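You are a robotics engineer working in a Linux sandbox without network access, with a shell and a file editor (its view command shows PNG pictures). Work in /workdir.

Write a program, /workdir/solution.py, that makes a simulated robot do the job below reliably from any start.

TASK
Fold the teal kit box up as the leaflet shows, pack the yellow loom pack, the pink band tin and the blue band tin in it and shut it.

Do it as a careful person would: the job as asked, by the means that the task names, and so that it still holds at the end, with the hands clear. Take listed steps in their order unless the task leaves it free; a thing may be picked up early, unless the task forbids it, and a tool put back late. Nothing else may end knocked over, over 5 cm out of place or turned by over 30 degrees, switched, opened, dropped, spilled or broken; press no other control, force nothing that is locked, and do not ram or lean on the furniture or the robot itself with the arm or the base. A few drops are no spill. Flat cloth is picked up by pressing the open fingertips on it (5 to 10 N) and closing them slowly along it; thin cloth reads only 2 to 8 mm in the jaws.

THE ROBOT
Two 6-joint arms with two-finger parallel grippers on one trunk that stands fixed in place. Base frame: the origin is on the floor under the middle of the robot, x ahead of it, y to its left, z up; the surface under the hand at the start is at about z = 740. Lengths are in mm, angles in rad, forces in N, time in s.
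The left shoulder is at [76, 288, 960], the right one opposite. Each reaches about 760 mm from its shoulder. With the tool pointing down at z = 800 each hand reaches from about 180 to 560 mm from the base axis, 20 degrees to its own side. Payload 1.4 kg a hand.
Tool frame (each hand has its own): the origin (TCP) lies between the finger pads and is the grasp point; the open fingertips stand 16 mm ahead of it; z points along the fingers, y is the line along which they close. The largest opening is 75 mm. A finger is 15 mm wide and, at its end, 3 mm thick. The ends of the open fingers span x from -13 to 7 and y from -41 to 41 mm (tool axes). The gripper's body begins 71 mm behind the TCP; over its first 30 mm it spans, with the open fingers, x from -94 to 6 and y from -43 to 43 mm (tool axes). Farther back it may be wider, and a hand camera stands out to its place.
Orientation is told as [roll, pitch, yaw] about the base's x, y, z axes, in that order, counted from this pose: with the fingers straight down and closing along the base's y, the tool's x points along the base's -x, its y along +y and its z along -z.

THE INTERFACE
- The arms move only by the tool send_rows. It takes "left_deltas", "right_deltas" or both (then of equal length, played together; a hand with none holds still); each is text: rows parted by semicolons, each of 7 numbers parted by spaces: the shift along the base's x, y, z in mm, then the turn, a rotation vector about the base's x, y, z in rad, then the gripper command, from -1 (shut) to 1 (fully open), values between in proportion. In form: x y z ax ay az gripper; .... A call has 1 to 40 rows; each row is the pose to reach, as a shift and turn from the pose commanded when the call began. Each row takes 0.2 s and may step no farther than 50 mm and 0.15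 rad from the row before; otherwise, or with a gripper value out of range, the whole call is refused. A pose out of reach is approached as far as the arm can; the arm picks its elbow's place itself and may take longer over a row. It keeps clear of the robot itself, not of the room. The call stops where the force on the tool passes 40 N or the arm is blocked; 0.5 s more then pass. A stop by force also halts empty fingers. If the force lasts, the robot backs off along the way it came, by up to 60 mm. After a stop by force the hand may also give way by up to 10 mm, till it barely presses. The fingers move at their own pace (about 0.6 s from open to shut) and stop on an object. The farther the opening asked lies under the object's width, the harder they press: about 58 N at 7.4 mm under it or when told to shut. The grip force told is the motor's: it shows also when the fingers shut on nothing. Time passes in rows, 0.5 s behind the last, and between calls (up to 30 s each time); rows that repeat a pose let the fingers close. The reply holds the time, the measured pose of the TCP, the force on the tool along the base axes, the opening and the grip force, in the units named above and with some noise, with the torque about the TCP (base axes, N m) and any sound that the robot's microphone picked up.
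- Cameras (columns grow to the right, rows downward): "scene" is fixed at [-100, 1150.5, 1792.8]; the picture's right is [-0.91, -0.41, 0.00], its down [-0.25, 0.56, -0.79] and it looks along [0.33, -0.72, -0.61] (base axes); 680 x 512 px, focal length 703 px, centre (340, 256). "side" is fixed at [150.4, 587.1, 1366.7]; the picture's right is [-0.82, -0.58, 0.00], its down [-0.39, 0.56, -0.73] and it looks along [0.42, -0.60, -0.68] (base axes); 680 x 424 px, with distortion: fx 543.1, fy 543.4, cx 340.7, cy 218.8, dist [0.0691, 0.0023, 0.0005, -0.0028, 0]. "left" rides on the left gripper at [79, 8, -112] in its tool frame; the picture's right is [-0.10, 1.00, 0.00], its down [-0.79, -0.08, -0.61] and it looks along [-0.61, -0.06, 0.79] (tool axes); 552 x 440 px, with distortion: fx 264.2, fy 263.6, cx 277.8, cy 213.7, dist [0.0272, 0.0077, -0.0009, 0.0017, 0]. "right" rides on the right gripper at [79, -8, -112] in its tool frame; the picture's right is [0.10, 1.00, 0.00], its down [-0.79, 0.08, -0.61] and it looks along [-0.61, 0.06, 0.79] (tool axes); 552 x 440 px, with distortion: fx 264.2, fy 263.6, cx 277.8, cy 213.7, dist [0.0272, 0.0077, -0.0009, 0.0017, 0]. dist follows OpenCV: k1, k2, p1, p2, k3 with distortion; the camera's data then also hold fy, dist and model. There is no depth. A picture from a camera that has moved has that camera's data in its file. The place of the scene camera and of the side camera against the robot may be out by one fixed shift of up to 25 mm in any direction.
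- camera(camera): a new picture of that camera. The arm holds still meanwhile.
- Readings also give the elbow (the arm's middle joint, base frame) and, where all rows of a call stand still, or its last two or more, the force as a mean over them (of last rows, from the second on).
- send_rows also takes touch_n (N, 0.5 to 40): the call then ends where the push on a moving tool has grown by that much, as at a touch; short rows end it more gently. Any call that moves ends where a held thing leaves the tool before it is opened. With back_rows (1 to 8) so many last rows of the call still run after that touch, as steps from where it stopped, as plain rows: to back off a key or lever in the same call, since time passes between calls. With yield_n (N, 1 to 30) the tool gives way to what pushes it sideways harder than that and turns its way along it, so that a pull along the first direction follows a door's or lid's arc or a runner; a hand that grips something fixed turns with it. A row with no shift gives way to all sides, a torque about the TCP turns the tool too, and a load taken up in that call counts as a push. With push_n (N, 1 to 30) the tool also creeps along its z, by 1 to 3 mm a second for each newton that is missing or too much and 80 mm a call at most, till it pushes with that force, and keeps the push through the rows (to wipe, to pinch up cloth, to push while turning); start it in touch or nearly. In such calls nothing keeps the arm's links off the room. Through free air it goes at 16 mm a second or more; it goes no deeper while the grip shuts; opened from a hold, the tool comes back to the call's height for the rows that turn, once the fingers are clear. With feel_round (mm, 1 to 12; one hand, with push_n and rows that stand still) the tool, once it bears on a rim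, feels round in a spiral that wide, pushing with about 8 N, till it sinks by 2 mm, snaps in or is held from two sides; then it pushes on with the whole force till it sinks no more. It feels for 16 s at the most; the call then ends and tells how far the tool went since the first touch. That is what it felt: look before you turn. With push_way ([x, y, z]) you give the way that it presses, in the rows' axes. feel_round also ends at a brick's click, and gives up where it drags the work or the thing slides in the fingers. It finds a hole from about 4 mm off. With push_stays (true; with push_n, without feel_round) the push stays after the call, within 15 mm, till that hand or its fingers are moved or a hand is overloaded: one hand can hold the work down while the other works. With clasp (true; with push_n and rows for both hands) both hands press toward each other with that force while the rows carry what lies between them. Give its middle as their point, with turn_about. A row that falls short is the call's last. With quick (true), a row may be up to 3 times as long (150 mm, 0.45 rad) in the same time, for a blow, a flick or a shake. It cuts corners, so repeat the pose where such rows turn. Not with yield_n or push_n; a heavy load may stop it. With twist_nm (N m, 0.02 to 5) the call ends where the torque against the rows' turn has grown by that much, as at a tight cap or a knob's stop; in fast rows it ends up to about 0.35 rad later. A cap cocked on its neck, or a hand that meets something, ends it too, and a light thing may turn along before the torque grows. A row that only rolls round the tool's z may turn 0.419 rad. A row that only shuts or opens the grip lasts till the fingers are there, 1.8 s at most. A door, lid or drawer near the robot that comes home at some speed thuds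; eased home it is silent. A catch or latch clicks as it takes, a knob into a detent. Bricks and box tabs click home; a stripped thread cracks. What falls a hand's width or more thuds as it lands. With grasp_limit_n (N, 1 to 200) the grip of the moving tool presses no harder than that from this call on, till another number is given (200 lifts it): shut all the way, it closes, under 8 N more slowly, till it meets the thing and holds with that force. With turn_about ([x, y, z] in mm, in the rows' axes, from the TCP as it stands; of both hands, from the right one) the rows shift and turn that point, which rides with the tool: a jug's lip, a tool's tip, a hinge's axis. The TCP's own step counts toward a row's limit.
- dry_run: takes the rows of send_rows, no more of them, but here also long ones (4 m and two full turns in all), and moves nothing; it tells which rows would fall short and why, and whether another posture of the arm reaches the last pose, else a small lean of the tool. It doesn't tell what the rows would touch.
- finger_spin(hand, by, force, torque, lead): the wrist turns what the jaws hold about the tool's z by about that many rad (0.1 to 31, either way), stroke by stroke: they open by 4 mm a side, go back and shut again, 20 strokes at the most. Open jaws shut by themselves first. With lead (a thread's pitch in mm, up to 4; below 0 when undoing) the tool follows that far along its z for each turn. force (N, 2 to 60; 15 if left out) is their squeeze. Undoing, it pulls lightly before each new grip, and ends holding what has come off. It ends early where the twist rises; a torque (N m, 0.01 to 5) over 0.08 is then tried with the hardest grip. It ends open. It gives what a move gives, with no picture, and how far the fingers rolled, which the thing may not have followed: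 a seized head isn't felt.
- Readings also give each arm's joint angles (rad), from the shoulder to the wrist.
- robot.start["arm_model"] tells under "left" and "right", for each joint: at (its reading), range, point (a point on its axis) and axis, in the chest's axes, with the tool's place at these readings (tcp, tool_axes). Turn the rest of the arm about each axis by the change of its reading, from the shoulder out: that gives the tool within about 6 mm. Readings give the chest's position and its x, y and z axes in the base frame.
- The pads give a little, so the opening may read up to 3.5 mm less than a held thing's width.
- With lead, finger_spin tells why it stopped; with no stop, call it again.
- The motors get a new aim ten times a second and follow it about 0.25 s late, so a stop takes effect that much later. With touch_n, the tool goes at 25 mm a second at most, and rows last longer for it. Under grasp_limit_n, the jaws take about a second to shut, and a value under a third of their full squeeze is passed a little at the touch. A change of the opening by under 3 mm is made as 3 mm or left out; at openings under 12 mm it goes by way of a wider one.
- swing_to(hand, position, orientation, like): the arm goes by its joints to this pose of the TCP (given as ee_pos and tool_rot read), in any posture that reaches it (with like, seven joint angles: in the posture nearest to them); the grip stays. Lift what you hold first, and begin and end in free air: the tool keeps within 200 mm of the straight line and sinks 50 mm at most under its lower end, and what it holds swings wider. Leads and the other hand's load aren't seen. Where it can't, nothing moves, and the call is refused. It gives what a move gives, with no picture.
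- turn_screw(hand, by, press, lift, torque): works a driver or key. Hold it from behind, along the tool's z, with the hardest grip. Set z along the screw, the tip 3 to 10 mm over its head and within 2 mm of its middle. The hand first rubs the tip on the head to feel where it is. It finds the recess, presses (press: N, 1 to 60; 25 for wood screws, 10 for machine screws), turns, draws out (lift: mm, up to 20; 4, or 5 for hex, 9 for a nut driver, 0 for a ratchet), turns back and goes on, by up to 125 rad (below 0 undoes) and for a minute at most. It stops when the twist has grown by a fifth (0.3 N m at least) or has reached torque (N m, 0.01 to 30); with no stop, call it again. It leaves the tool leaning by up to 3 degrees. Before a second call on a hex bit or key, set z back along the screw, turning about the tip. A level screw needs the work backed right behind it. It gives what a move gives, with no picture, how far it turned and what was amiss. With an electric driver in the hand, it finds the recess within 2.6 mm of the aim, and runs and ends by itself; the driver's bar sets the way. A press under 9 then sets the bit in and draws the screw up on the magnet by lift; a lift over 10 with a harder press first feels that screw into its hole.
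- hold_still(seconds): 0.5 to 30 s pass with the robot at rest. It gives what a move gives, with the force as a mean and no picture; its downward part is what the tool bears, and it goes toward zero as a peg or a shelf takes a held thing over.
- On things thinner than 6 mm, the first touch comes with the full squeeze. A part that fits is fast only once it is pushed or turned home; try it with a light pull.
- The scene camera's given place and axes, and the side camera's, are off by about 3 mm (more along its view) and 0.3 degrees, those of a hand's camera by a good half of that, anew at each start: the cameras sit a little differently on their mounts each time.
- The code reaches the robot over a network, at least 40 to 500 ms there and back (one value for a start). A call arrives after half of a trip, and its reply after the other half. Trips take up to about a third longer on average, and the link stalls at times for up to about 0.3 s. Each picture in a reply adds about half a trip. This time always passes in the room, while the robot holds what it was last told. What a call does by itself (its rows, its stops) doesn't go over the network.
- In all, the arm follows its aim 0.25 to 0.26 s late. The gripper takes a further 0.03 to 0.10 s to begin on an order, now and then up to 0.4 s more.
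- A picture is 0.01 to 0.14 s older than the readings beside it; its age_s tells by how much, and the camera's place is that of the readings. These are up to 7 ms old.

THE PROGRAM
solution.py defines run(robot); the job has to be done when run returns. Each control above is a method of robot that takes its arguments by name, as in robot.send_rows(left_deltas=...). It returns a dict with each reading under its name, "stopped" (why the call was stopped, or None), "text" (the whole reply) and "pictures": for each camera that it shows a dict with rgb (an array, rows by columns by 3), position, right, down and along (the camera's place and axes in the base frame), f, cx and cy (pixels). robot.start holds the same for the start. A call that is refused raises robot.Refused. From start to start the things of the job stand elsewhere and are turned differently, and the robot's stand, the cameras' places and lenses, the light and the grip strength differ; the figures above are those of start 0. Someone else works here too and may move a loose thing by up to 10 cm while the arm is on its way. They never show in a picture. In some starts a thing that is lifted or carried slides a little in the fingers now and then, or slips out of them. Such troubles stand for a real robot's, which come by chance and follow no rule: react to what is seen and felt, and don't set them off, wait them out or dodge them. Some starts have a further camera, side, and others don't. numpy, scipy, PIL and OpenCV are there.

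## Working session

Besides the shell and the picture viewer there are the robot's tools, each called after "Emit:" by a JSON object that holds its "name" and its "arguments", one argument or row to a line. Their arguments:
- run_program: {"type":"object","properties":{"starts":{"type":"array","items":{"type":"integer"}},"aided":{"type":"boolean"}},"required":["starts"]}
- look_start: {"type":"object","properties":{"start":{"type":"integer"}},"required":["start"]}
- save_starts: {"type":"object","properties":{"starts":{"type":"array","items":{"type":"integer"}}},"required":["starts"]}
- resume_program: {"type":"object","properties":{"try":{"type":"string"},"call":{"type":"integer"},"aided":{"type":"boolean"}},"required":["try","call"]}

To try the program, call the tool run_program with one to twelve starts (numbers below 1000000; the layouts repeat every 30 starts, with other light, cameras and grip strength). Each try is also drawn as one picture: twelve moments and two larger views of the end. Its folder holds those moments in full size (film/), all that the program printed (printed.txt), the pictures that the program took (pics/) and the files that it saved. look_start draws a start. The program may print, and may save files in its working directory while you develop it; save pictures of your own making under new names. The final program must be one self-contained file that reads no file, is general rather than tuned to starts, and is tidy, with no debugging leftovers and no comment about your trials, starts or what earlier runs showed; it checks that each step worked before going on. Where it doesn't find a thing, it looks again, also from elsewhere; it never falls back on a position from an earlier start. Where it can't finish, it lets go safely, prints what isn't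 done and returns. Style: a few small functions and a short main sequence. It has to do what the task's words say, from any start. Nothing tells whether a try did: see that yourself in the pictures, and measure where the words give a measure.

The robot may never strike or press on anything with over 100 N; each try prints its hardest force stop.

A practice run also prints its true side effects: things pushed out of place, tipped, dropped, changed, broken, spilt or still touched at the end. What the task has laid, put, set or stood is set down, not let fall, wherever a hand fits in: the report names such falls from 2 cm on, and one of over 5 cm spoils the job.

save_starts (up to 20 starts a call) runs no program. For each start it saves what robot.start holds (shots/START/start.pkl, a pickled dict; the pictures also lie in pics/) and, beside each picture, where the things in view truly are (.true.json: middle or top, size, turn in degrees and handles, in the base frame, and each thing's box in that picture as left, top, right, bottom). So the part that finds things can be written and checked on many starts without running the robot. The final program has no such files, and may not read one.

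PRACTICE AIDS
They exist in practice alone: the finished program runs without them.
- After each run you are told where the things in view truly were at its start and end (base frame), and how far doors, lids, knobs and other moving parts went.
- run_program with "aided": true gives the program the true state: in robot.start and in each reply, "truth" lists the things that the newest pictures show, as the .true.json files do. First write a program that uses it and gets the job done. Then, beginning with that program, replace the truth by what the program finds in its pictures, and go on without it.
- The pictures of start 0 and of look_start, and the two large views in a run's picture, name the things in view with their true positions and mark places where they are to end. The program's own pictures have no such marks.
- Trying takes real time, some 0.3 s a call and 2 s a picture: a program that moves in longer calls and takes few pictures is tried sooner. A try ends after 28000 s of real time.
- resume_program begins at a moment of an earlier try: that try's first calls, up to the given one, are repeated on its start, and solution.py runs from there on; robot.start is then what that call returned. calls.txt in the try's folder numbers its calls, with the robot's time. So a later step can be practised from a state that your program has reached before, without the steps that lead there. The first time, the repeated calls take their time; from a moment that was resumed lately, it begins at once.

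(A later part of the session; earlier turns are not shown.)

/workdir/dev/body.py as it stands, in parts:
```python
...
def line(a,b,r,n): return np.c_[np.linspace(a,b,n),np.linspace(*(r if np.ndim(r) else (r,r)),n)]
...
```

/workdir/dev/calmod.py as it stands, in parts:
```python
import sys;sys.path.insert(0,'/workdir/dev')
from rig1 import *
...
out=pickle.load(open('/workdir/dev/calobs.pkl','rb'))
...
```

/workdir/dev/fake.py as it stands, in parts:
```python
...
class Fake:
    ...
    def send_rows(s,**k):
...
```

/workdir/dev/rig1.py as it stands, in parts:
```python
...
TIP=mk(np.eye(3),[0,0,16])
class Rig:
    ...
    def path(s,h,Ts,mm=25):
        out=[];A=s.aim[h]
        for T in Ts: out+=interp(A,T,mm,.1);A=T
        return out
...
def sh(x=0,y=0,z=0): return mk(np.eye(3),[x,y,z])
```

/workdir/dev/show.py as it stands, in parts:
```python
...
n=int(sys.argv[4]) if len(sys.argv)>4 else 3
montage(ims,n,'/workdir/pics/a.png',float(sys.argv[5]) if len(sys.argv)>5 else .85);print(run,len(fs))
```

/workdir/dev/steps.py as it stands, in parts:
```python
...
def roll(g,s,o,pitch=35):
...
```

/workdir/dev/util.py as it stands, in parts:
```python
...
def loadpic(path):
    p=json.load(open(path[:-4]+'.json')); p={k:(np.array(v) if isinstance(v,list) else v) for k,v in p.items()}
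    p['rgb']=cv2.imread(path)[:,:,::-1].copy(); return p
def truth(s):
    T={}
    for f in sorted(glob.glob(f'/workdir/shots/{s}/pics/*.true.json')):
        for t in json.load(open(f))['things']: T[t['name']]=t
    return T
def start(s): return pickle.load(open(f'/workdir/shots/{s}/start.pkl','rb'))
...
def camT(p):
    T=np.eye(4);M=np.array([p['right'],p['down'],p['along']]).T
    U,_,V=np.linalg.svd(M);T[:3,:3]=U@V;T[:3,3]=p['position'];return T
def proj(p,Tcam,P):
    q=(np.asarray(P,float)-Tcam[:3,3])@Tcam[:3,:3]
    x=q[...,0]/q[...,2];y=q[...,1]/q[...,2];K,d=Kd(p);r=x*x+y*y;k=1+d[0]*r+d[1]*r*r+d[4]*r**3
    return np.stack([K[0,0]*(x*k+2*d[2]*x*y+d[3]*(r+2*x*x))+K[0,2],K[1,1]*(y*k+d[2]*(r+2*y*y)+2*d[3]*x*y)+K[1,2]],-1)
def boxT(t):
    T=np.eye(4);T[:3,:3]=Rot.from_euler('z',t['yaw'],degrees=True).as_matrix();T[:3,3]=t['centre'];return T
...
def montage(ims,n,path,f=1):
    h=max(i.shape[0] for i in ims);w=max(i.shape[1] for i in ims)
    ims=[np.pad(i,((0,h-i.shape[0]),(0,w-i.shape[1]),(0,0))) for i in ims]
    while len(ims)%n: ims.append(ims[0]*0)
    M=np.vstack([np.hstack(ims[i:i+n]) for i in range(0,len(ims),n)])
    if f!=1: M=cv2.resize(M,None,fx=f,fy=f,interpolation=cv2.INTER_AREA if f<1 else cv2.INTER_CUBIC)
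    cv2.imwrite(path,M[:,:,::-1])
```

```bash
cd /workdir; cat > /tmp/a.py <<'EOF'
import sys;sys.path.insert(0,'/workdir/dev')
from util import *
for s in range(30):
    T=truth(s);b=T['teal kit box'];o=T.get('party goods board');l=[v for k,v in T.items() if 'leaf' in k]
    print(s,b['centre'][:2],b['yaw']+90,'board',o and (o['centre'][:2],o['yaw']),'leaf',[(v.get('centre'),v.get('yaw'),v.get('size')) for v in l])
print(sorted({k for s in range(30) for k in truth(s)}))
EOF
python3 /tmp/a.py | cut -c1-900; cat > /tmp/b.py <<'EOF'
import sys;sys.path.insert(0,'/workdir/dev')
from util import *
ims=[]
for s in range(30):
    p=loadpic(f'/workdir/shots/{s}/pics/000_scene.png');X,Y=np.meshgrid(np.arange(0,900,4),np.arange(560,-560,-4))
    uv=proj(p,camT(p),np.stack([X,Y,X*0+740],-1)).astype(np.float32);im=cv2.remap(p['rgb'],uv[...,0],uv[...,1],cv2.INTER_LINEAR)
    for x in (200,400,600,800): cv2.line(im,(x//4,0),(x//4,6),(255,0,0))
    cv2.line(im,(0,140),(8,140),(255,0,0));cv2.putText(im,str(s),(3,20),0,.6,(255,255,0),2);ims.append(im)
montage(ims,8,'/workdir/pics/a.png',.9)
EOF
python3 /tmp/b.py
```

```text
0 [397.0, 58.0] 21.0 board ([401.0, -198.0], -157.0) leaf []
1 [444.0, 160.0] -19.0 board ([494.0, -198.0], -97.0) leaf []
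2 [277.0, 108.0] -16.0 board ([430.0, -243.0], -99.0) leaf []
3 [405.0, -4.0] 19.0 board ([466.0, -326.0], -152.0) leaf []
4 [405.0, 92.0] 30.0 board ([496.0, -210.0], 165.0) leaf []
5 [448.0, 177.0] 11.0 board ([602.0, -191.0], -20.0) leaf []
6 [297.0, 91.0] -10.0 board None leaf []
7 [294.0, 234.0] -7.0 board None leaf []
8 [395.0, 168.0] 19.0 board None leaf []
9 [286.0, 107.0] 15.0 board ([304.0, -256.0], 171.0) leaf []
10 [277.0, 181.0] -3.0 board ([391.0, -205.0], -119.0) leaf []
11 [436.0, 145.0] 12.0 board ([447.0, -157.0], 16.0) leaf []
12 [381.0, 54.0] 4.0 board ([393.0, -253.0], -15.0) leaf []
13 [280.0, 148.0] -16.0 board ([402.0, -194.0], -112.0) leaf []
14 [350.0, 238.0] -31.0 board None leaf []
15 [307.0, 38.0] -16.0 board ([367.0, -311.0], -12.0) leaf []
16 [335.0, 74.0] 34.0 board ([328.0, -285.0], 34.0) leaf []
17 [348.0, 111.0] 17.0 board None leaf []
18 [318.0, 115.0] -17.0 board ([355.0, -275.0], -121.0) leaf []
19 [334.0, 22.0] -25.0 board ([431.0, -361.0], 152.0) leaf []
20 [298.0, 108.0] 34.0 board ([362.0, -202.0], -65.0) leaf []
21 [343.0, 281.0] -11.0 board None leaf []
22 [286.0, 155.0] 11.0 board ([409.0, -253.0], 162.0) leaf []
23 [385.0, 123.0] -20.0 board None leaf []
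24 [396.0, 155.0] 17.0 board ([374.0, -187.0], -168.0) leaf []
25 [395.0, 170.0] -33.0 board None leaf []
26 [309.0, 174.0] -23.0 board ([366.0, -165.0], 12.0) leaf []
27 [404.0, 126.0] -2.0 board ([393.0, -160.0], 163.0) leaf []
28 [345.0, 31.0] 34.0 board None leaf []
29 [345.0, 20.0] -9.0 board ([353.0, -343.0], -46.0) leaf []
['blue band tin', 'party goods board', 'pink band tin', 'teal kit box', 'teal kit box back wall', 'teal kit box front wall', 'teal kit box inside', 'teal kit box left back ear', 'teal kit box left front ear', 'teal kit box left inner wall', 'teal kit box left lid wing', 'teal kit box left outer wall', 'teal kit box left wall top', 'teal kit box lid', 'teal kit box right back ear', 'teal kit box right front ear', 'teal kit box right inner wall', 'teal kit box right lid wing', 'teal kit box right outer wall', 'teal kit box right wall top', 'teal kit box tuck flap', 'yellow loom pack']
```

View /workdir/pics/a.png

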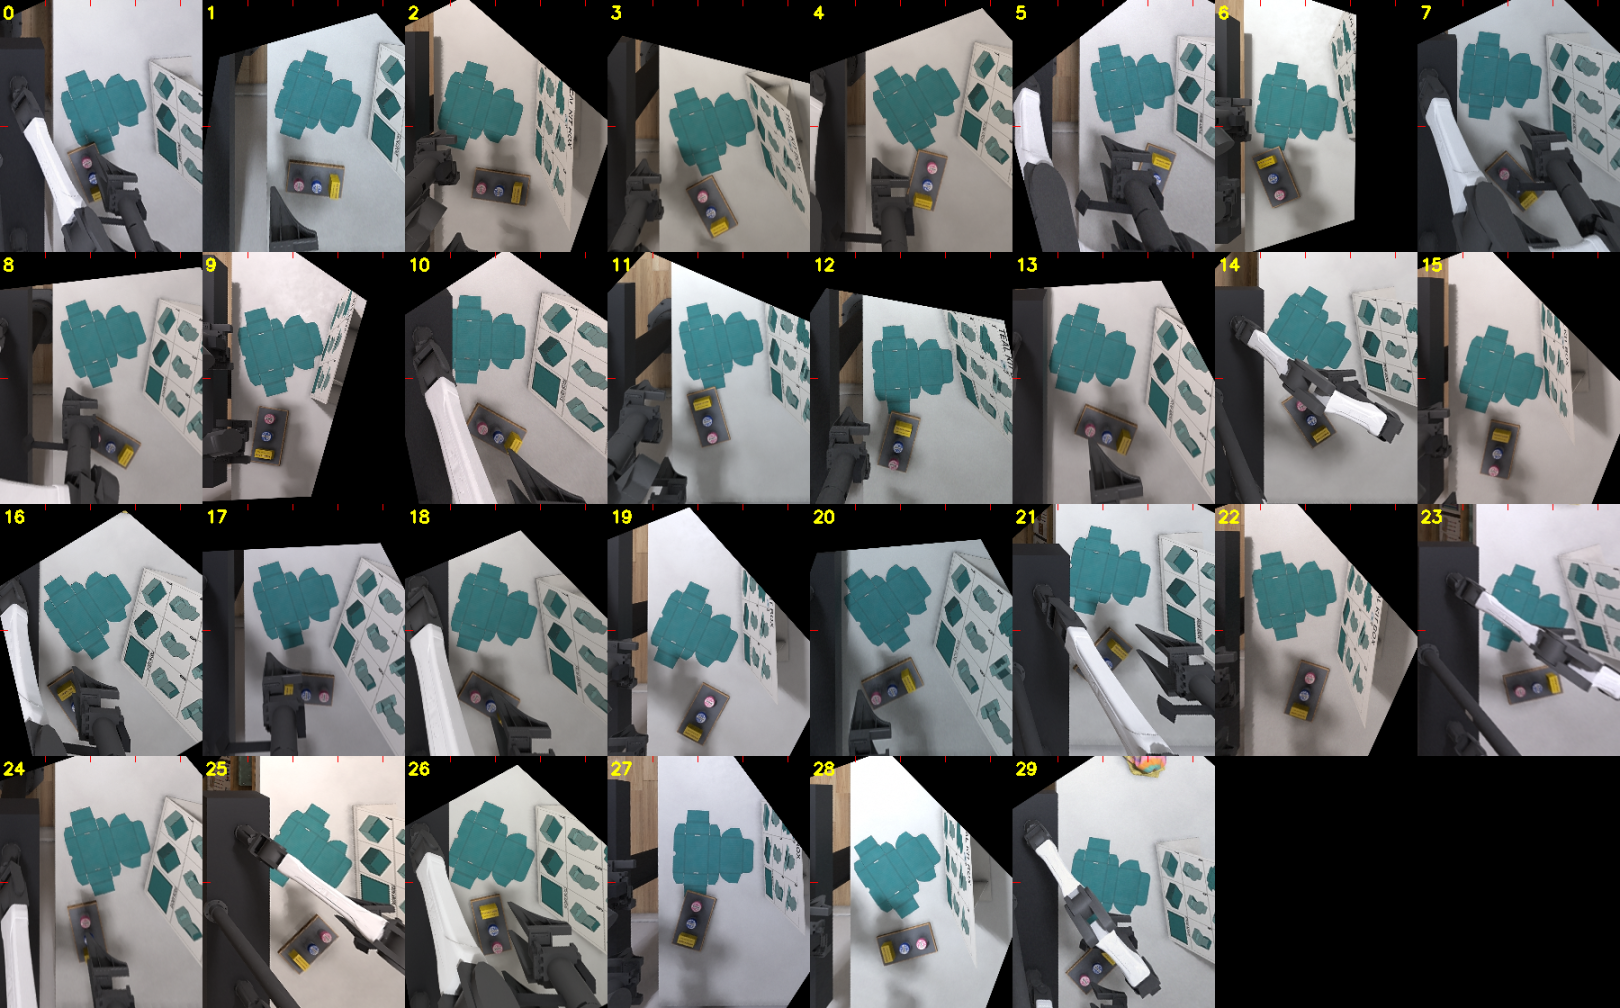

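```bash
cd /workdir; cat > /tmp/a.py <<'EOF'
import sys;sys.path.insert(0,'/workdir/dev')
from calmod import *
d=np.radians
SG_=np.r_[d([1.5,1,1,4,3,3]),d([.6,.9,2]),25,25,6,d([.2]*3),[1.3]*3]
def err(K,x,obs,W):
    Bs=sh(350,0,740)@mk(rv(x[6:9]),x[9:12])@sh(-350,0,-740);Cm=mk(rv(x[12:15]),x[15:]);E=[]
    for o in obs:
        A=Bs@K.fk(o['q']+x[:6]+d(-.13)*o['sg']*[1,0,0,0,0,0])@o['M']@Cm@inv(o['M'])@TIP;G=o['G']@TIP
        E.append(np.r_[A[:3,3]-G[:3,3],W*lg(A[:3,:3]@G[:3,:3].T)])
    return np.array(E)
rng=np.random.default_rng(0)
for N,W in((4,200),(6,200),(8,100),(8,250),(12,200)):
    R=[]
    for k,(K,obs) in out.items():
      for r in range(2):
        i=rng.permutation(len(obs));tr=[obs[j] for j in i[:N]];te=[obs[j] for j in i[N:]]
        x=least_squares(lambda x:np.r_[err(K,x*SG_,tr,W).ravel(),x],np.zeros(18),loss='soft_l1',f_scale=2,max_nfev=10).x*SG_
        R+=list(np.linalg.norm(err(K,x,te,W)[:,:3],axis=1))
    print(N,W,np.percentile(R,[50,90,98]))
EOF
python3 /tmp/a.py; python3 - <<'EOF'
import sys;sys.path.insert(0,'/workdir/dev')
from util import *
import numpy as np
print(np.load('/workdir/dev/half.npy').round(1).tolist())
for k in('left_ee_pos','right_ee_pos','left_tool_rot','right_tool_rot'):
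    A=np.array([start(s)[k] for s in range(30)]);print(k,A.min(0),A.max(0))
p=start(0)['pictures']['left'];print({k:v for k,v in p.items() if k!='rgb'})
EOF
```

```text
4 200 [1.76 3.56 6.97]
6 200 [1.43 3.47 6.7 ]
8 100 [1.52 3.07 4.31]
8 250 [1.51 2.79 3.82]
12 200 [1.34 2.48 4.38]
[[0.0, -91.0], [7.5, -94.0], [10.5, -101.2], [83.5, -101.2], [83.5, -99.6], [105.0, -98.3], [129.8, -83.8], [129.8, -56.7], [129.8, -52.6], [136.5, -52.6], [136.5, -48.8], [189.0, -45.7], [189.0, 45.7], [136.5, 48.8], [136.5, 52.6], [129.8, 52.6], [129.8, 56.7], [129.8, 83.8], [105.0, 98.3], [83.5, 99.6], [77.0, 103.5], [86.0, 106.0], [96.4, 113.0], [107.5, 127.0], [118.5, 146.0], [118.5, 182.0], [77.0, 196.5], [77.0, 201.0], [72.0, 201.0], [72.0, 228.0], [65.6, 241.5], [52.0, 245.8], [0.0, 245.8]]
left_ee_pos [260.7 -15.3 951.6] [ 359.4  262.7 1013.8]
right_ee_pos [ 243.5 -484.7  951.7] [ 373.2  -94.4 1019.5]
left_tool_rot [-0.023 -0.012 -0.004] [0.014 0.012 0.002]
right_tool_rot [-0.019 -0.023 -0.004] [0.012 0.021 0.005]
{'position': array([ 246.6,   83.6, 1063.3]), 'right': array([0.096 , 0.9954, 0.002 ]), 'down': array([ 0.783 , -0.0767,  0.6173]), 'along': array([ 0.6146, -0.0578, -0.7867]), 'f': 264.2, 'cx': 277.8, 'cy': 213.7, 'fy': 263.6, 'dist': array([ 0.0272,  0.0077, -0.0009,  0.0017,  0.    ]), 'model': 'radial', 'age_s': 0.044}
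```

```bash
mkdir -p /workdir/src; cd /workdir/src; cat > a_core.py <<'EOF'
"""Folds the teal kit box, packs the loom pack and the two tins in it and shuts it.

Lengths are in mm and angles in degrees, except for joint angles and rotation vectors (rad).
The box frame lies under the middle of the box's floor: x to the right, y toward the lid, z up.
Hand poses are those of the point between the fingertips, written for the right hand in the box
frame; for the left hand they are mirrored.
"""
import itertools

import cv2
import numpy as np
from numpy.linalg import inv, norm
from scipy.ndimage import map_coordinates
from scipy.optimize import least_squares
from scipy.spatial.transform import Rotation

LEFT, RIGHT = -1, 1
NAME = {LEFT: "left", RIGHT: "right"}
TABLE = 740.0
CARD = 1.5
FREE = (0, 0, 0)


class Trouble(Exception):
    """A step did not work."""


# ---------------------------------------------------------------- poses

def pose(turn=(0, 0, 0), at=(0, 0, 0)):
    matrix = np.eye(4)
    matrix[:3, :3] = cv2.Rodrigues(np.array(turn, float))[0]
    matrix[:3, 3] = at
    return matrix


def shift(x=0, y=0, z=0):
    return pose(at=(x, y, z))


def rx(angle):
    return pose((np.radians(angle), 0, 0))


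def ry(angle):
    return pose((0, np.radians(angle), 0))


def rz(angle):
    return pose((0, 0, np.radians(angle)))


def sin(angle):
    return np.sin(np.radians(angle))


def cos(angle):
    return np.cos(np.radians(angle))


def heading(frame):
    return np.degrees(np.arctan2(frame[1, 0], frame[0, 0]))


def apply(frame, points):
    return np.asarray(points) @ frame[:3, :3].T + frame[:3, 3]


def difference(a, b):
    """The shift and the rotation vector that lead from pose a to pose b."""
    return b[:3, 3] - a[:3, 3], Rotation.from_matrix(b[:3, :3] @ a[:3, :3].T).as_rotvec()


def between(a, b, step, turn_step, least=1):
    """Poses in even steps from a (left out) to b."""
    way, turn = difference(a, b)
    count = max(int(norm(way) / step) + 1, int(norm(turn) / turn_step) + 1, least)
    return [shift(*(a[:3, 3] + way * t)) @ pose(turn * t) @ shift(*-a[:3, 3]) @ a
            for t in np.arange(1, count + 1) / count]


def hand(x=0, y=0, z=0, yaw=0, out=0, front=0):
    """A hand pose. At yaw 0 the camera is in front and the fingers close along x; at 90 it is
    on the outer side. The hand's body leans outward by `out` and to the front by `front`."""
    return shift(x, y, z) @ ry(out) @ rx(front) @ rz(yaw + 90) @ ry(180)


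def back(target, distance):
    """The same pose, drawn back along the fingers."""
    return target @ shift(0, 0, -distance)


def mirrored(side, target):
    return np.diag([side, 1, 1, 1.0]) @ target @ np.diag([1, side, 1, 1.0])


TIP = shift(0, 0, 16)


# ---------------------------------------------------------------- the arms

class Arm:
    """One arm's kinematics, its calibration and what it was last told."""

    JOINTS = [0, 1, 3, 4, 5, 6]
    STIFFNESS = np.array([80, 80, 80, 10, 10, 10.0])
    FRICTION = np.array([0.18, 0.42, 0.35, 0.055, 0.048, 0.042])
    # How far joint zeros, the arm's base and its camera's mount may lie from their stated places.
    SPREAD = np.r_[np.radians([1.5, 1, 1, 4, 3, 3, 0.6, 0.9, 3]), 30, 30, 6, np.radians([0.2] * 3), [1.3] * 3]

    def __init__(self, side, start):
        self.side, self.name = side, NAME[side]
        model, chest = start["arm_model"][self.name], np.array(start["chest position"])
        self.home, self.range, points, axes = (np.array(model[key])[self.JOINTS]
                                               for key in ("at", "range", "point", "axis"))
        self.points, self.axes = points + chest, axes / norm(axes, axis=1)[:, None]
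        self.tool = pose(Rotation.from_matrix(np.array(model["tool_axes"]).T).as_rotvec(), model["tcp"] + chest)
        self.error, self.sightings = np.zeros(18), []
        self.trim, self.drift = np.zeros(6), np.zeros(6)
        self.width = 75.0
        self.read(start)
        self.rest()

    def chain(self, q):
        """The TCP's pose at joint angles q, and each joint's place and axis."""
        frame, points, axes = np.eye(4), [], []
        for point, axis, angle in zip(self.points, self.axes, q - self.home):
            points.append(apply(frame, point))
            axes.append(frame[:3, :3] @ axis)
            joint = pose(axis * angle)
            joint[:3, 3] = point - joint[:3, :3] @ point
            frame = frame @ joint
        return frame @ self.tool, np.array(points), np.array(axes)

    def solve(self, target, q):
        """Joint angles near q for a TCP pose, and by how much they miss it."""
        for _ in range(40):
            tcp, points, axes = self.chain(q)
            way, turn = difference(tcp, target)
            miss = np.r_[way, 200 * turn]
            if norm(miss) < 0.03:
                break
            jacobian = np.hstack([np.cross(axes, tcp[:3, 3] - points), 200 * axes]).T
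            change = np.linalg.solve(jacobian.T @ jacobian + 25 * np.eye(6), jacobian.T @ miss)
            q = q + change * min(1, 0.4 / np.abs(change).max())
        return q, norm(miss)

    def base(self, error=None):
        error = self.error if error is None else error
        return shift(350, 0, TABLE) @ pose(error[6:9], error[9:12]) @ shift(-350, 0, -TABLE)

    def tcp(self, q, error=None):
        """Where the TCP truly is when the joints read q."""
        error = self.error if error is None else error
        return self.base(error) @ self.chain(q + error[:6])[0]

    def tip(self):
        return self.tcp(self.q) @ TIP

    def reach(self, tip, q, margin=0.01):
        """Joint readings near q that bring the fingertips to a pose, or None."""
        q, miss = self.solve(inv(self.base()) @ tip @ inv(TIP), q + self.error[:6])
        q = q - self.error[:6]
        inside = np.all(q > self.range[:, 0] + margin) and np.all(q < self.range[:, 1] - margin)
        return q if miss < 1 and inside else None

    def levers(self, q):
        """Joint torques per newton at the fingertips."""
        tcp, points, axes = self.chain(q)
        return np.cross(axes, (tcp @ TIP)[:3, 3] - points) / 1000

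    def lag(self, q, push):
        """How far the soft joints must be told beyond q to rest there and push so hard."""
        return self.trim + (self.levers(q) @ push + self.drift * self.FRICTION) / self.STIFFNESS

    def order(self, tip, push):
        """The TCP pose to command for the next row."""
        q = self.reach(tip, self.goal)
        if q is None:
            raise Trouble(f"the {self.name} hand cannot reach far enough")
        self.drift = np.clip(self.drift + (q - self.goal) / 0.003, -1, 1)
        self.goal, self.aim, self.push = q, tip, push
        return self.chain(q + self.lag(q, push))[0]

    def read(self, reply):
        turn = Rotation.from_euler("xyz", reply[self.name + "_tool_rot"]).as_rotvec()
        self.reading = pose(turn, reply[self.name + "_ee_pos"]) @ ry(180)
        self.q = self.solve(self.reading, np.array(reply[self.name + "_joint angles"])[self.JOINTS])[0]
        self.opening = reply[self.name + "_grip_width"]

    def rest(self):
        """Takes the present pose as the commanded one."""
        self.command, self.goal, self.aim, self.push = self.reading, self.q, self.tip(), np.zeros(3)

    def learn(self, mount, camera):
        """Refits the calibration with one more true pose of the hand's camera."""
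        self.sightings.append((self.q, mount, camera))

        def misfit(scaled):
            error, parts = scaled * self.SPREAD, [scaled]
            for q, mount, camera in self.sightings:
                to_tip = inv(mount) @ TIP
                way, turn = difference(self.camera(q, mount, error) @ to_tip, camera @ to_tip)
                parts += [way, 220 * turn]
            return np.concatenate(parts)

        fit = least_squares(misfit, self.error / self.SPREAD, loss="soft_l1", f_scale=2, max_nfev=8)
        self.error = fit.x * self.SPREAD
        self.aim = self.tcp(self.goal) @ TIP

    def camera(self, q, mount, error=None):
        error = self.error if error is None else error
        return self.tcp(q, error) @ mount @ pose(error[12:15], error[15:])


class Rig:
    """The robot, and what is known of the box: its pose and the angles of its folds."""

    def __init__(self, robot):
        self.robot = robot
        self.arms = {side: Arm(side, robot.start) for side in NAME}
        self.box, self.folds = np.eye(4), {}
        self.heard = ""

    def aim(self, side):
        return mirrored(side, inv(self.box) @ self.arms[side].aim)

    def tip(self, side):
        return mirrored(side, inv(self.box) @ self.arms[side].tip())

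    def move(self, side, *keys, step=12, wait=1, **options):
        """Leads a hand through keys: each a pose, or (pose, opening) or (pose, opening, push)."""
        arm, rows = self.arms[side], []
        before = arm.goal, arm.aim, arm.push, arm.drift, arm.width
        try:
            for key in keys:
                target, width, push = (*key, None)[:3] if isinstance(key, tuple) else (key, None, None)
                width = arm.width if width is None else min(width, 75)
                push = arm.push if push is None else self.box[:3, :3] @ np.multiply(push, (side, 1, 1))
                least = int(max(abs(width - arm.width) / 13, norm(push - arm.push) / 2.6)) + 1
                tips = between(arm.aim, self.box @ mirrored(side, target), step, 0.1, least)
                pushes = np.linspace(arm.push, push, len(tips) + 1)[1:]
                widths = np.linspace(arm.width, width, len(tips) + 1)[1:]
                rows += [(arm.order(t, p), w) for t, p, w in zip(tips, pushes, widths)]
                arm.width = width
        except Trouble:
            arm.goal, arm.aim, arm.push, arm.drift, arm.width = before
            raise
        self.send(arm, rows + rows[-1:] * wait, options)

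    def send(self, arm, orders, options):
        rows, last = [], arm.command
        for order, width in orders:
            rows += [(command, width) for command in between(last, order, 48, 0.145)]
            last = order
        for first in range(0, len(rows), 40):
            part = rows[first:first + 40]
            text = ";".join(" ".join(f"{v:.4f}" for v in np.r_[(*difference(arm.command, c), w / 37.5 - 1)])
                            for c, w in part)
            reply = self.robot.send_rows(**{arm.name + "_deltas": text}, **options)
            arm.command = part[-1][0]
            self.heard += reply["text"]
            for each in self.arms.values():
                each.read(reply)
            if reply["stopped"]:
                for each in self.arms.values():
                    each.rest()
                    each.width = each.width if each is not arm else min(each.opening, 75)
                raise Trouble(f"the {arm.name} hand was stopped: {reply['stopped']}")

    def settle(self, side, tolerance=1.0):
        """Takes out what a free hand lies off its aim."""
        arm = self.arms[side]
        for _ in range(2):
            if norm(arm.tip()[:3, 3] - arm.aim[:3, 3]) < tolerance:
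                break
            miss = arm.goal - arm.q
            arm.trim = np.clip(arm.trim + 0.7 * miss * (miss * arm.drift > 0), -0.012, 0.012)
            arm.drift = np.where(np.abs(miss) > 0.0008, np.sign(miss), arm.drift)
            self.move(side, self.aim(side), wait=1)

    def view(self, camera):
        """A new picture of a hand's camera (given by its side) or of a fixed one (by name)."""
        name = NAME.get(camera, camera)
        view = View(self.robot.camera(camera=name)["pictures"][name])
        if camera in NAME:
            arm = self.arms[camera]
            view.mount = inv(arm.reading) @ view.pose
            view.pose = arm.camera(arm.q, view.mount)
        return view
EOF
cat > b_see.py <<'EOF'


# ---------------------------------------------------------------- the box's shape

def symmetric(half):
    return half + [(-x, y) for x, y in reversed(half)]


def blank_panels():
    """For each panel of the flat blank: its parent, a point of its crease, its way out, its rim."""
    panels = {
        "floor": (None, (0, 0), (0, 1), symmetric([(85.7, -51), (85.7, 51)])),
        "front": ("floor", (0, -51), (0, -1), symmetric([(7.5, -94), (10.5, -101.2), (83.3, -101.2), (83.3, -51)])),
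        "back": ("floor", (0, 51), (0, 1), symmetric([(83.3, 51), (83.3, 100), (77.2, 101)])),
        "lid": ("back", (0, 101), (0, 1), symmetric([(77.2, 101), (77.2, 200.6)])),
        "tuck": ("lid", (0, 200.6), (0, 1), symmetric([(72, 200.6), (72, 228), (65.6, 241.5), (52, 245.8)]))}
    ear = [(83.3, 53), (129.8, 56.7), (129.8, 83.8), (105, 98.3), (83.3, 99.6)]
    wing = [(77.2, 103.5), (86, 106), (96.4, 113), (107.5, 127), (118.5, 146), (118.5, 182), (77.2, 196.5)]
    for side in NAME:
        for name, parent, rim in (
                ("front ear", "front", [(x, -y) for x, y in ear]), ("back ear", "back", ear), ("wing", "lid", wing),
                ("outer", "floor", [(85.7, -52.6), (135.7, -52.6), (135.7, 52.6), (85.7, 52.6)]),
                ("top", ("outer", side), [(135.7, -48.8), (140.4, -48.6), (140.4, 48.6), (135.7, 48.8)]),
                ("inner", ("top", side), [(140.4, -48.6), (189, -45.7), (189, 45.7), (140.4, 48.6)])):
            rim = [(side * x, y) for x, y in rim]
            panels[name, side] = parent, rim[0], (side, 0), rim
    return panels


def rim_samples(rim, spacing=3.0):
    """Points along a rim, each with the rim's direction and its outward normal."""
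    rim = np.array(rim, float)
    sense = np.sign(cv2.contourArea(rim.astype(np.float32), True))
    for a, b in zip(rim, np.roll(rim, -1, 0)):
        along = (b - a) / norm(b - a)
        for t in np.linspace(0, 1, int(norm(b - a) / spacing) + 2)[:-1]:
            yield [*(a + t * (b - a)), 0], [*along, 0], [sense * along[1], -sense * along[0], 0]


PANELS = blank_panels()
RIMS = [np.array(list(rim_samples(panel[3]))) for panel in PANELS.values()]
OWNER = np.concatenate([np.full(len(rim), i) for i, rim in enumerate(RIMS)])
SAMPLES = np.concatenate(RIMS)


def panel_frames(folds):
    frames = {None: shift(z=CARD / 2)}
    for name, (parent, crease, way, _) in PANELS.items():
        turn = np.radians(folds.get(name, 0)) * np.array([way[1], -way[0], 0])
        frames[name] = frames[parent] @ shift(*crease) @ pose(turn) @ shift(*np.negative(crease))
    return np.array([frames[name] for name in PANELS])


def placed(frames, owner, points):
    return np.einsum("nij,nj->ni", frames[owner, :3, :3], points) + frames[owner, :3, 3]


# ---------------------------------------------------------------- seeing the box

class View:
    """A picture with its camera. `card` is 1 on teal, -1 on the light table and 0 where unsure."""

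    def __init__(self, picture):
        self.rgb = picture["rgb"].astype(np.float32)
        axes = np.array([picture["right"], picture["down"], picture["along"]]).T
        self.pose = pose(Rotation.from_matrix(axes).as_rotvec(), picture["position"])
        self.focal = np.array([picture["f"], picture.get("fy", picture["f"])])
        self.centre = np.array([picture["cx"], picture["cy"]])
        self.lens = picture.get("dist", np.zeros(5))
        smooth = cv2.GaussianBlur(self.rgb, (0, 0), 0.8) + 6
        cyan = smooth[..., 1:].mean(2)
        self.teal = (cyan - smooth[..., 0]) / (cyan + smooth[..., 0])
        light = np.clip((smooth[..., 0] - 70) / 25, 0, 1)
        self.card = np.clip((self.teal - 0.15) / 0.08, -light, 1)

    def project(self, points, camera=None):
        local = apply(inv(self.pose if camera is None else camera), points)
        depth = np.maximum(local[..., 2], 1)
        x, y = np.clip(local[..., 0] / depth, -3, 3), np.clip(local[..., 1] / depth, -3, 3)
        k1, k2, p1, p2, k3 = self.lens
        r = x * x + y * y
        gain = 1 + r * (k1 + r * (k2 + r * k3))
        return np.stack([x * gain + 2 * p1 * x * y + p2 * (r + 2 * x * x),
                         y * gain + 2 * p2 * x * y + p1 * (r + 2 * y * y)], -1) * self.focal + self.centre


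def pick(image, pixels, outside=0.0):
    return map_coordinates(image, [pixels[..., 1], pixels[..., 0]], order=1, cval=outside)


def outline(view, box, folds):
    """The box's silhouette: for each point its panel, its place on that, its pixel and normal."""
    frames = box @ panel_frames(folds)
    point, along, outward = SAMPLES[:, 0], SAMPLES[:, 1], SAMPLES[:, 2]
    at, ahead, beyond, above = (view.project(placed(frames, OWNER, point + d)) for d in (0, along, outward, (0, 0, 1)))
    normal = (ahead - at)[:, ::-1] * (1, -1)
    normal /= norm(normal, axis=1)[:, None] + 1e-9
    normal *= np.sign(((beyond - at) * normal).sum(1))[:, None]
    face = np.sign(((above - at) * normal).sum(1))[:, None] * CARD / 2
    mask = np.zeros(view.card.shape, np.uint8)
    for index in range(len(PANELS)):
        cv2.fillPoly(mask, [np.int32(at[OWNER == index] * 8)], 1, shift=3)
    at = at + face * (above - at)
    keep = np.all([pick(mask, at + d * normal, 1) == 0 for d in (2.5, 5)], 0)
    return OWNER[keep], (point + face * (0, 0, 1))[keep], at[keep], normal[keep]


def agreement(view, box, folds):
    """How many points of the silhouette have card inside and table outside, less those reversed."""
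    _, _, at, normal = outline(view, box, folds)
    return (pick(view.card, at - 3 * normal) - pick(view.card, at + 3 * normal)).sum() / 2


def search(view, box, folds, reach, turn):
    """The best pose of the box on the table within so many mm and degrees of the given one."""
    while reach > 3:
        owner, points, at, normal = outline(view, box, folds)
        if len(owner) < 20:
            break
        some = np.linspace(0, len(owner) - 1, 150).astype(int)
        points = placed(panel_frames(folds), owner[some], points[some])
        count = 21 if reach > 40 else 9
        gap = 2 * reach / (count - 1) * view.focal[0] / norm(view.pose[:3, 3] - box[:3, 3])
        card = cv2.GaussianBlur(view.card, (0, 0), max(gap / 2.5, 1))
        steps = np.linspace(-reach, reach, count)
        ways = np.array([(x, y, 0) for x in steps for y in steps])
        best = []
        for angle in np.linspace(-turn, turn, count):
            pixels = view.project(apply(box @ rz(angle), points) + ways[:, None])
            across = normal[some] * max(gap * 0.6, 2.5)
            score = (pick(card, pixels - across) - pick(card, pixels + across)).sum(1)
            best.append((score.max(), angle, ways[score.argmax()]))
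        _, angle, way = max(best, key=lambda each: each[0])
        box = shift(*way) @ box @ rz(angle)
        reach, turn = reach * 2.5 / (count - 1), turn * 3 / (count - 1)
    return box


def edges(view, at, normal, span):
    """Where the picture changes from card to table within `span` pixels of each point."""
    steps = np.arange(-span - 3, span + 3.1, 0.5)
    line = at[:, None] + steps[:, None] * normal[:, None]
    teal, red = pick(view.teal, line, np.nan), pick(view.rgb[..., 0], line, np.nan)
    valid = (teal[:, :-12] - teal[:, 12:] > 0.15) & (red[:, 12:] > red[:, :-12] * 1.6 + 10) & (red[:, 12:] > 70)
    strength = np.nan_to_num(valid * (red[:, 7:-5] - red[:, 5:-7]))
    best = strength.argmax(1)
    ramp = np.take_along_axis(red, best[:, None] + np.arange(13), 1)
    low, high = ramp[:, :2].mean(1)[:, None], ramp[:, -2:].mean(1)[:, None]
    offset = steps[best] + 6.05 - 0.5 * np.clip((ramp - low) / (high - low + 1e-6), 0, 1).sum(1)
    return at + np.nan_to_num(offset)[:, None] * normal, (strength.max(1) > 8) & np.isfinite(offset)


def refine(view, box, folds, loose=(), camera_spread=(0.004, 1.2), box_spread=20.0):
    """Fits the camera's pose, the box's pose and the loose folds to the edges in the picture.
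    Returns them with the number of edge points that agree."""
    spread = np.r_[np.repeat(camera_spread, 3), box_spread, box_spread, box_spread / 2, [15] * len(loose)]
    start, scaled, agreeing = view.pose, np.zeros(len(spread)), 0

    def state(scaled):
        x = scaled * spread
        angles = {**folds, **{name: folds.get(name, 0) + d for name, d in zip(loose, x[9:])}}
        return start @ pose(x[:3], x[3:6]), box @ shift(x[6], x[7]) @ rz(x[8]), angles

    for span in (12, 7, 4, 2):
        view.pose, *shape = state(scaled)
        owner, points, at, normal = outline(view, *shape)
        target, found = edges(view, at, normal, span)
        if found.sum() < 25:
            agreeing = 0
            break
        owner, points, target, normal = owner[found], points[found], target[found], normal[found]

        def misfit(scaled):
            camera, place, angles = state(scaled)
            pixels = view.project(placed(place @ panel_frames(angles), owner, points), camera)
            off, soft = ((pixels - target) * normal).sum(1), max(span / 5, 0.5)
            return np.r_[np.sign(off) * np.sqrt(np.log1p((off / soft) ** 2)) * 0.4, scaled]

        fit = least_squares(misfit, scaled, method="lm", max_nfev=12 * len(scaled))
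        scaled, agreeing = fit.x, int((np.abs(fit.fun[:len(owner)]) < 0.55).sum())
    view.pose = start
    return (*state(scaled), agreeing)
EOF
cat > /workdir/dev/lib.py <<'EOF'
import glob as _g
for _f in sorted(_g.glob('/workdir/src/[a-y]_*.py')): exec(compile(open(_f).read(),_f,'exec'))
np.set_printoptions(precision=1,suppress=True,linewidth=200)
EOF
cat > /tmp/a.py <<'EOF'
import sys,time;sys.path.insert(0,'/workdir/dev')
from lib import *
import util
for s in range(30):
    S=util.start(s);B=util.boxT(util.truth(s)['teal kit box']);out=''
    for c,p in S['pictures'].items():
        t=time.time();v=View(p);b=search(v,shift(360,130,TABLE)@rz(-90),{},220,50);d=inv(B)@b
        cam,b2,_,n=refine(v,b,{},camera_spread=(.05,15),box_spread=.01)
        out+=f' | {c[:2]} {agreement(v,b,{}):3.0f} {n:3d} e{norm(d[:2,3]):3.0f} {heading(d):3.0f}'
    print(s,out,round(time.time()-t,1))
EOF
python3 /tmp/a.py
```

```text
0  | sc 445 438 e  3  -0 | ri 156 173 e 21  -4 | le 338 336 e  6   1 | si 451 440 e  4  -0 0.4
1  | sc 465 479 e 17   0 | ri 313 322 e 12  -4 | le 366 372 e 27  -3 | si 466 461 e 32   1 0.3
2  | sc 454 441 e 17   0 | ri 127 185 e 37  -4 | le 291 305 e  2  -3 | si 350 331 e 13  -0 0.4
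3  | sc 486 482 e 19  -0 | ri 230 249 e 15   3 | le 273 380 e 22  -3 | si 400 387 e  8  -0 0.3
4  | sc 486 475 e 19  -0 | ri 229 222 e 12   3 | le 274 364 e 13  -3 | si 473 470 e 14  -0 0.3
5  | sc 486 475 e 17   0 | ri 133 211 e 17   0 | le 366 353 e 14   3 | si 478 469 e 10   0 0.4
6  | sc 473 470 e  6   1 | ri 218 243 e 11   3 | le 313 353 e 12   3 | si 344 332 e 20   1 0.3
7  | sc 473 477 e  7  -1 | ri 217 248 e 16  -1 | le 293 292 e  5  -4 | si 458 462 e 12  -0 0.3
8  | sc 485 480 e 14  -0 | ri 146 156 e 58  -3 | le 245 411 e  4  -1 | si 475 476 e 15  -0 0.3
9  | sc 472 475 e 10   0 | ri 147 203 e 21   1 | le 353 360 e 28   2 | si 466 457 e 10   0 0.3
10  | sc 359 374 e  5  -0 | ri 139 230 e 40  -5 | le 325 351 e 10   0 | si 478 467 e 11   1 0.3
11  | sc 465 463 e  5   0 | ri  85  86 e 42  -5 | le 330 379 e 11   6 | si 362 364 e 10   1 0.3
12  | sc 445 467 e 12  -0 | ri 243 262 e 14   1 | le 376 363 e  1  -1 | si 394 383 e 22   0 0.3
13  | sc 410 481 e 13  -0 | ri 203 201 e 19   4 | le 253 329 e 21  -1 | si 441 432 e 15   0 0.3
14  | sc 347 319 e 18   0 | ri  78  57 e186  31 | le 372 440 e 20  -3 | si 477 478 e 13   0 0.3
15  | sc 484 480 e  2   1 | ri 196 235 e  7  -0 | le 293 385 e 12  -3 | si 379 372 e 12   0 0.3
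16  | sc 405 485 e 15  -0 | ri 259 254 e  9   2 | le 320 363 e 23  -0 | si 427 408 e 15  -0 0.3
17  | sc 483 485 e  2   0 | ri 186 267 e 40  -4 | le 367 398 e 10  -4 | si 474 471 e 16   0 0.3
18  | sc 428 478 e 16   0 | ri 187 250 e 30   4 | le 419 423 e  7   0 | si 476 473 e 15   0 0.3
19  | sc 483 479 e  6   0 | ri 144 237 e 22   0 | le 189 408 e 27   3 | si 376 349 e 11   1 0.4
20  | sc 431 473 e 17   1 | ri 161 221 e 19   0 | le 355 348 e  7  -3 | si 452 414 e 11  -0 0.3
21  | sc 430 422 e 17  -1 | ri  83  49 e236   2 | le 441 436 e  4  -3 | si 382 485 e 16  -0 0.3
22  | sc 469 480 e  3   0 | ri 319 313 e 31  -6 | le 379 382 e 19  -3 | si 442 424 e 11   0 0.3
23  | sc 346 344 e 38   1 | ri 142 197 e 31   1 | le 366 376 e 11  -1 | si 425 416 e 17   1 0.3
24  | sc 485 484 e 19  -0 | ri 203 219 e 19  -2 | le 370 404 e 10  -4 | si 477 472 e 16   0 0.3
25  | sc 331 325 e 27  -0 | ri  91  49 e164  17 | le 269 408 e  6  -3 | si 459 468 e 12  -0 0.3
26  | sc 423 454 e 14  -0 | ri 121 189 e 17  -0 | le 364 363 e  5  -2 | si 480 480 e 11  -0 0.3
27  | sc 424 442 e  7  -0 | ri 126 112 e 45  -4 | le 246 393 e 14  -2 | si 332 324 e  9  -0 0.3
28  | sc 480 479 e  8  -0 | ri 134 350 e 20  -3 | le 388 386 e  8   3 | si 442 426 e 11  -0 0.3
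29  | sc 345 315 e 18   0 | ri 178 226 e 11   1 | le 422 427 e  4  -1 | si 432 477 e 24   0 0.3
```

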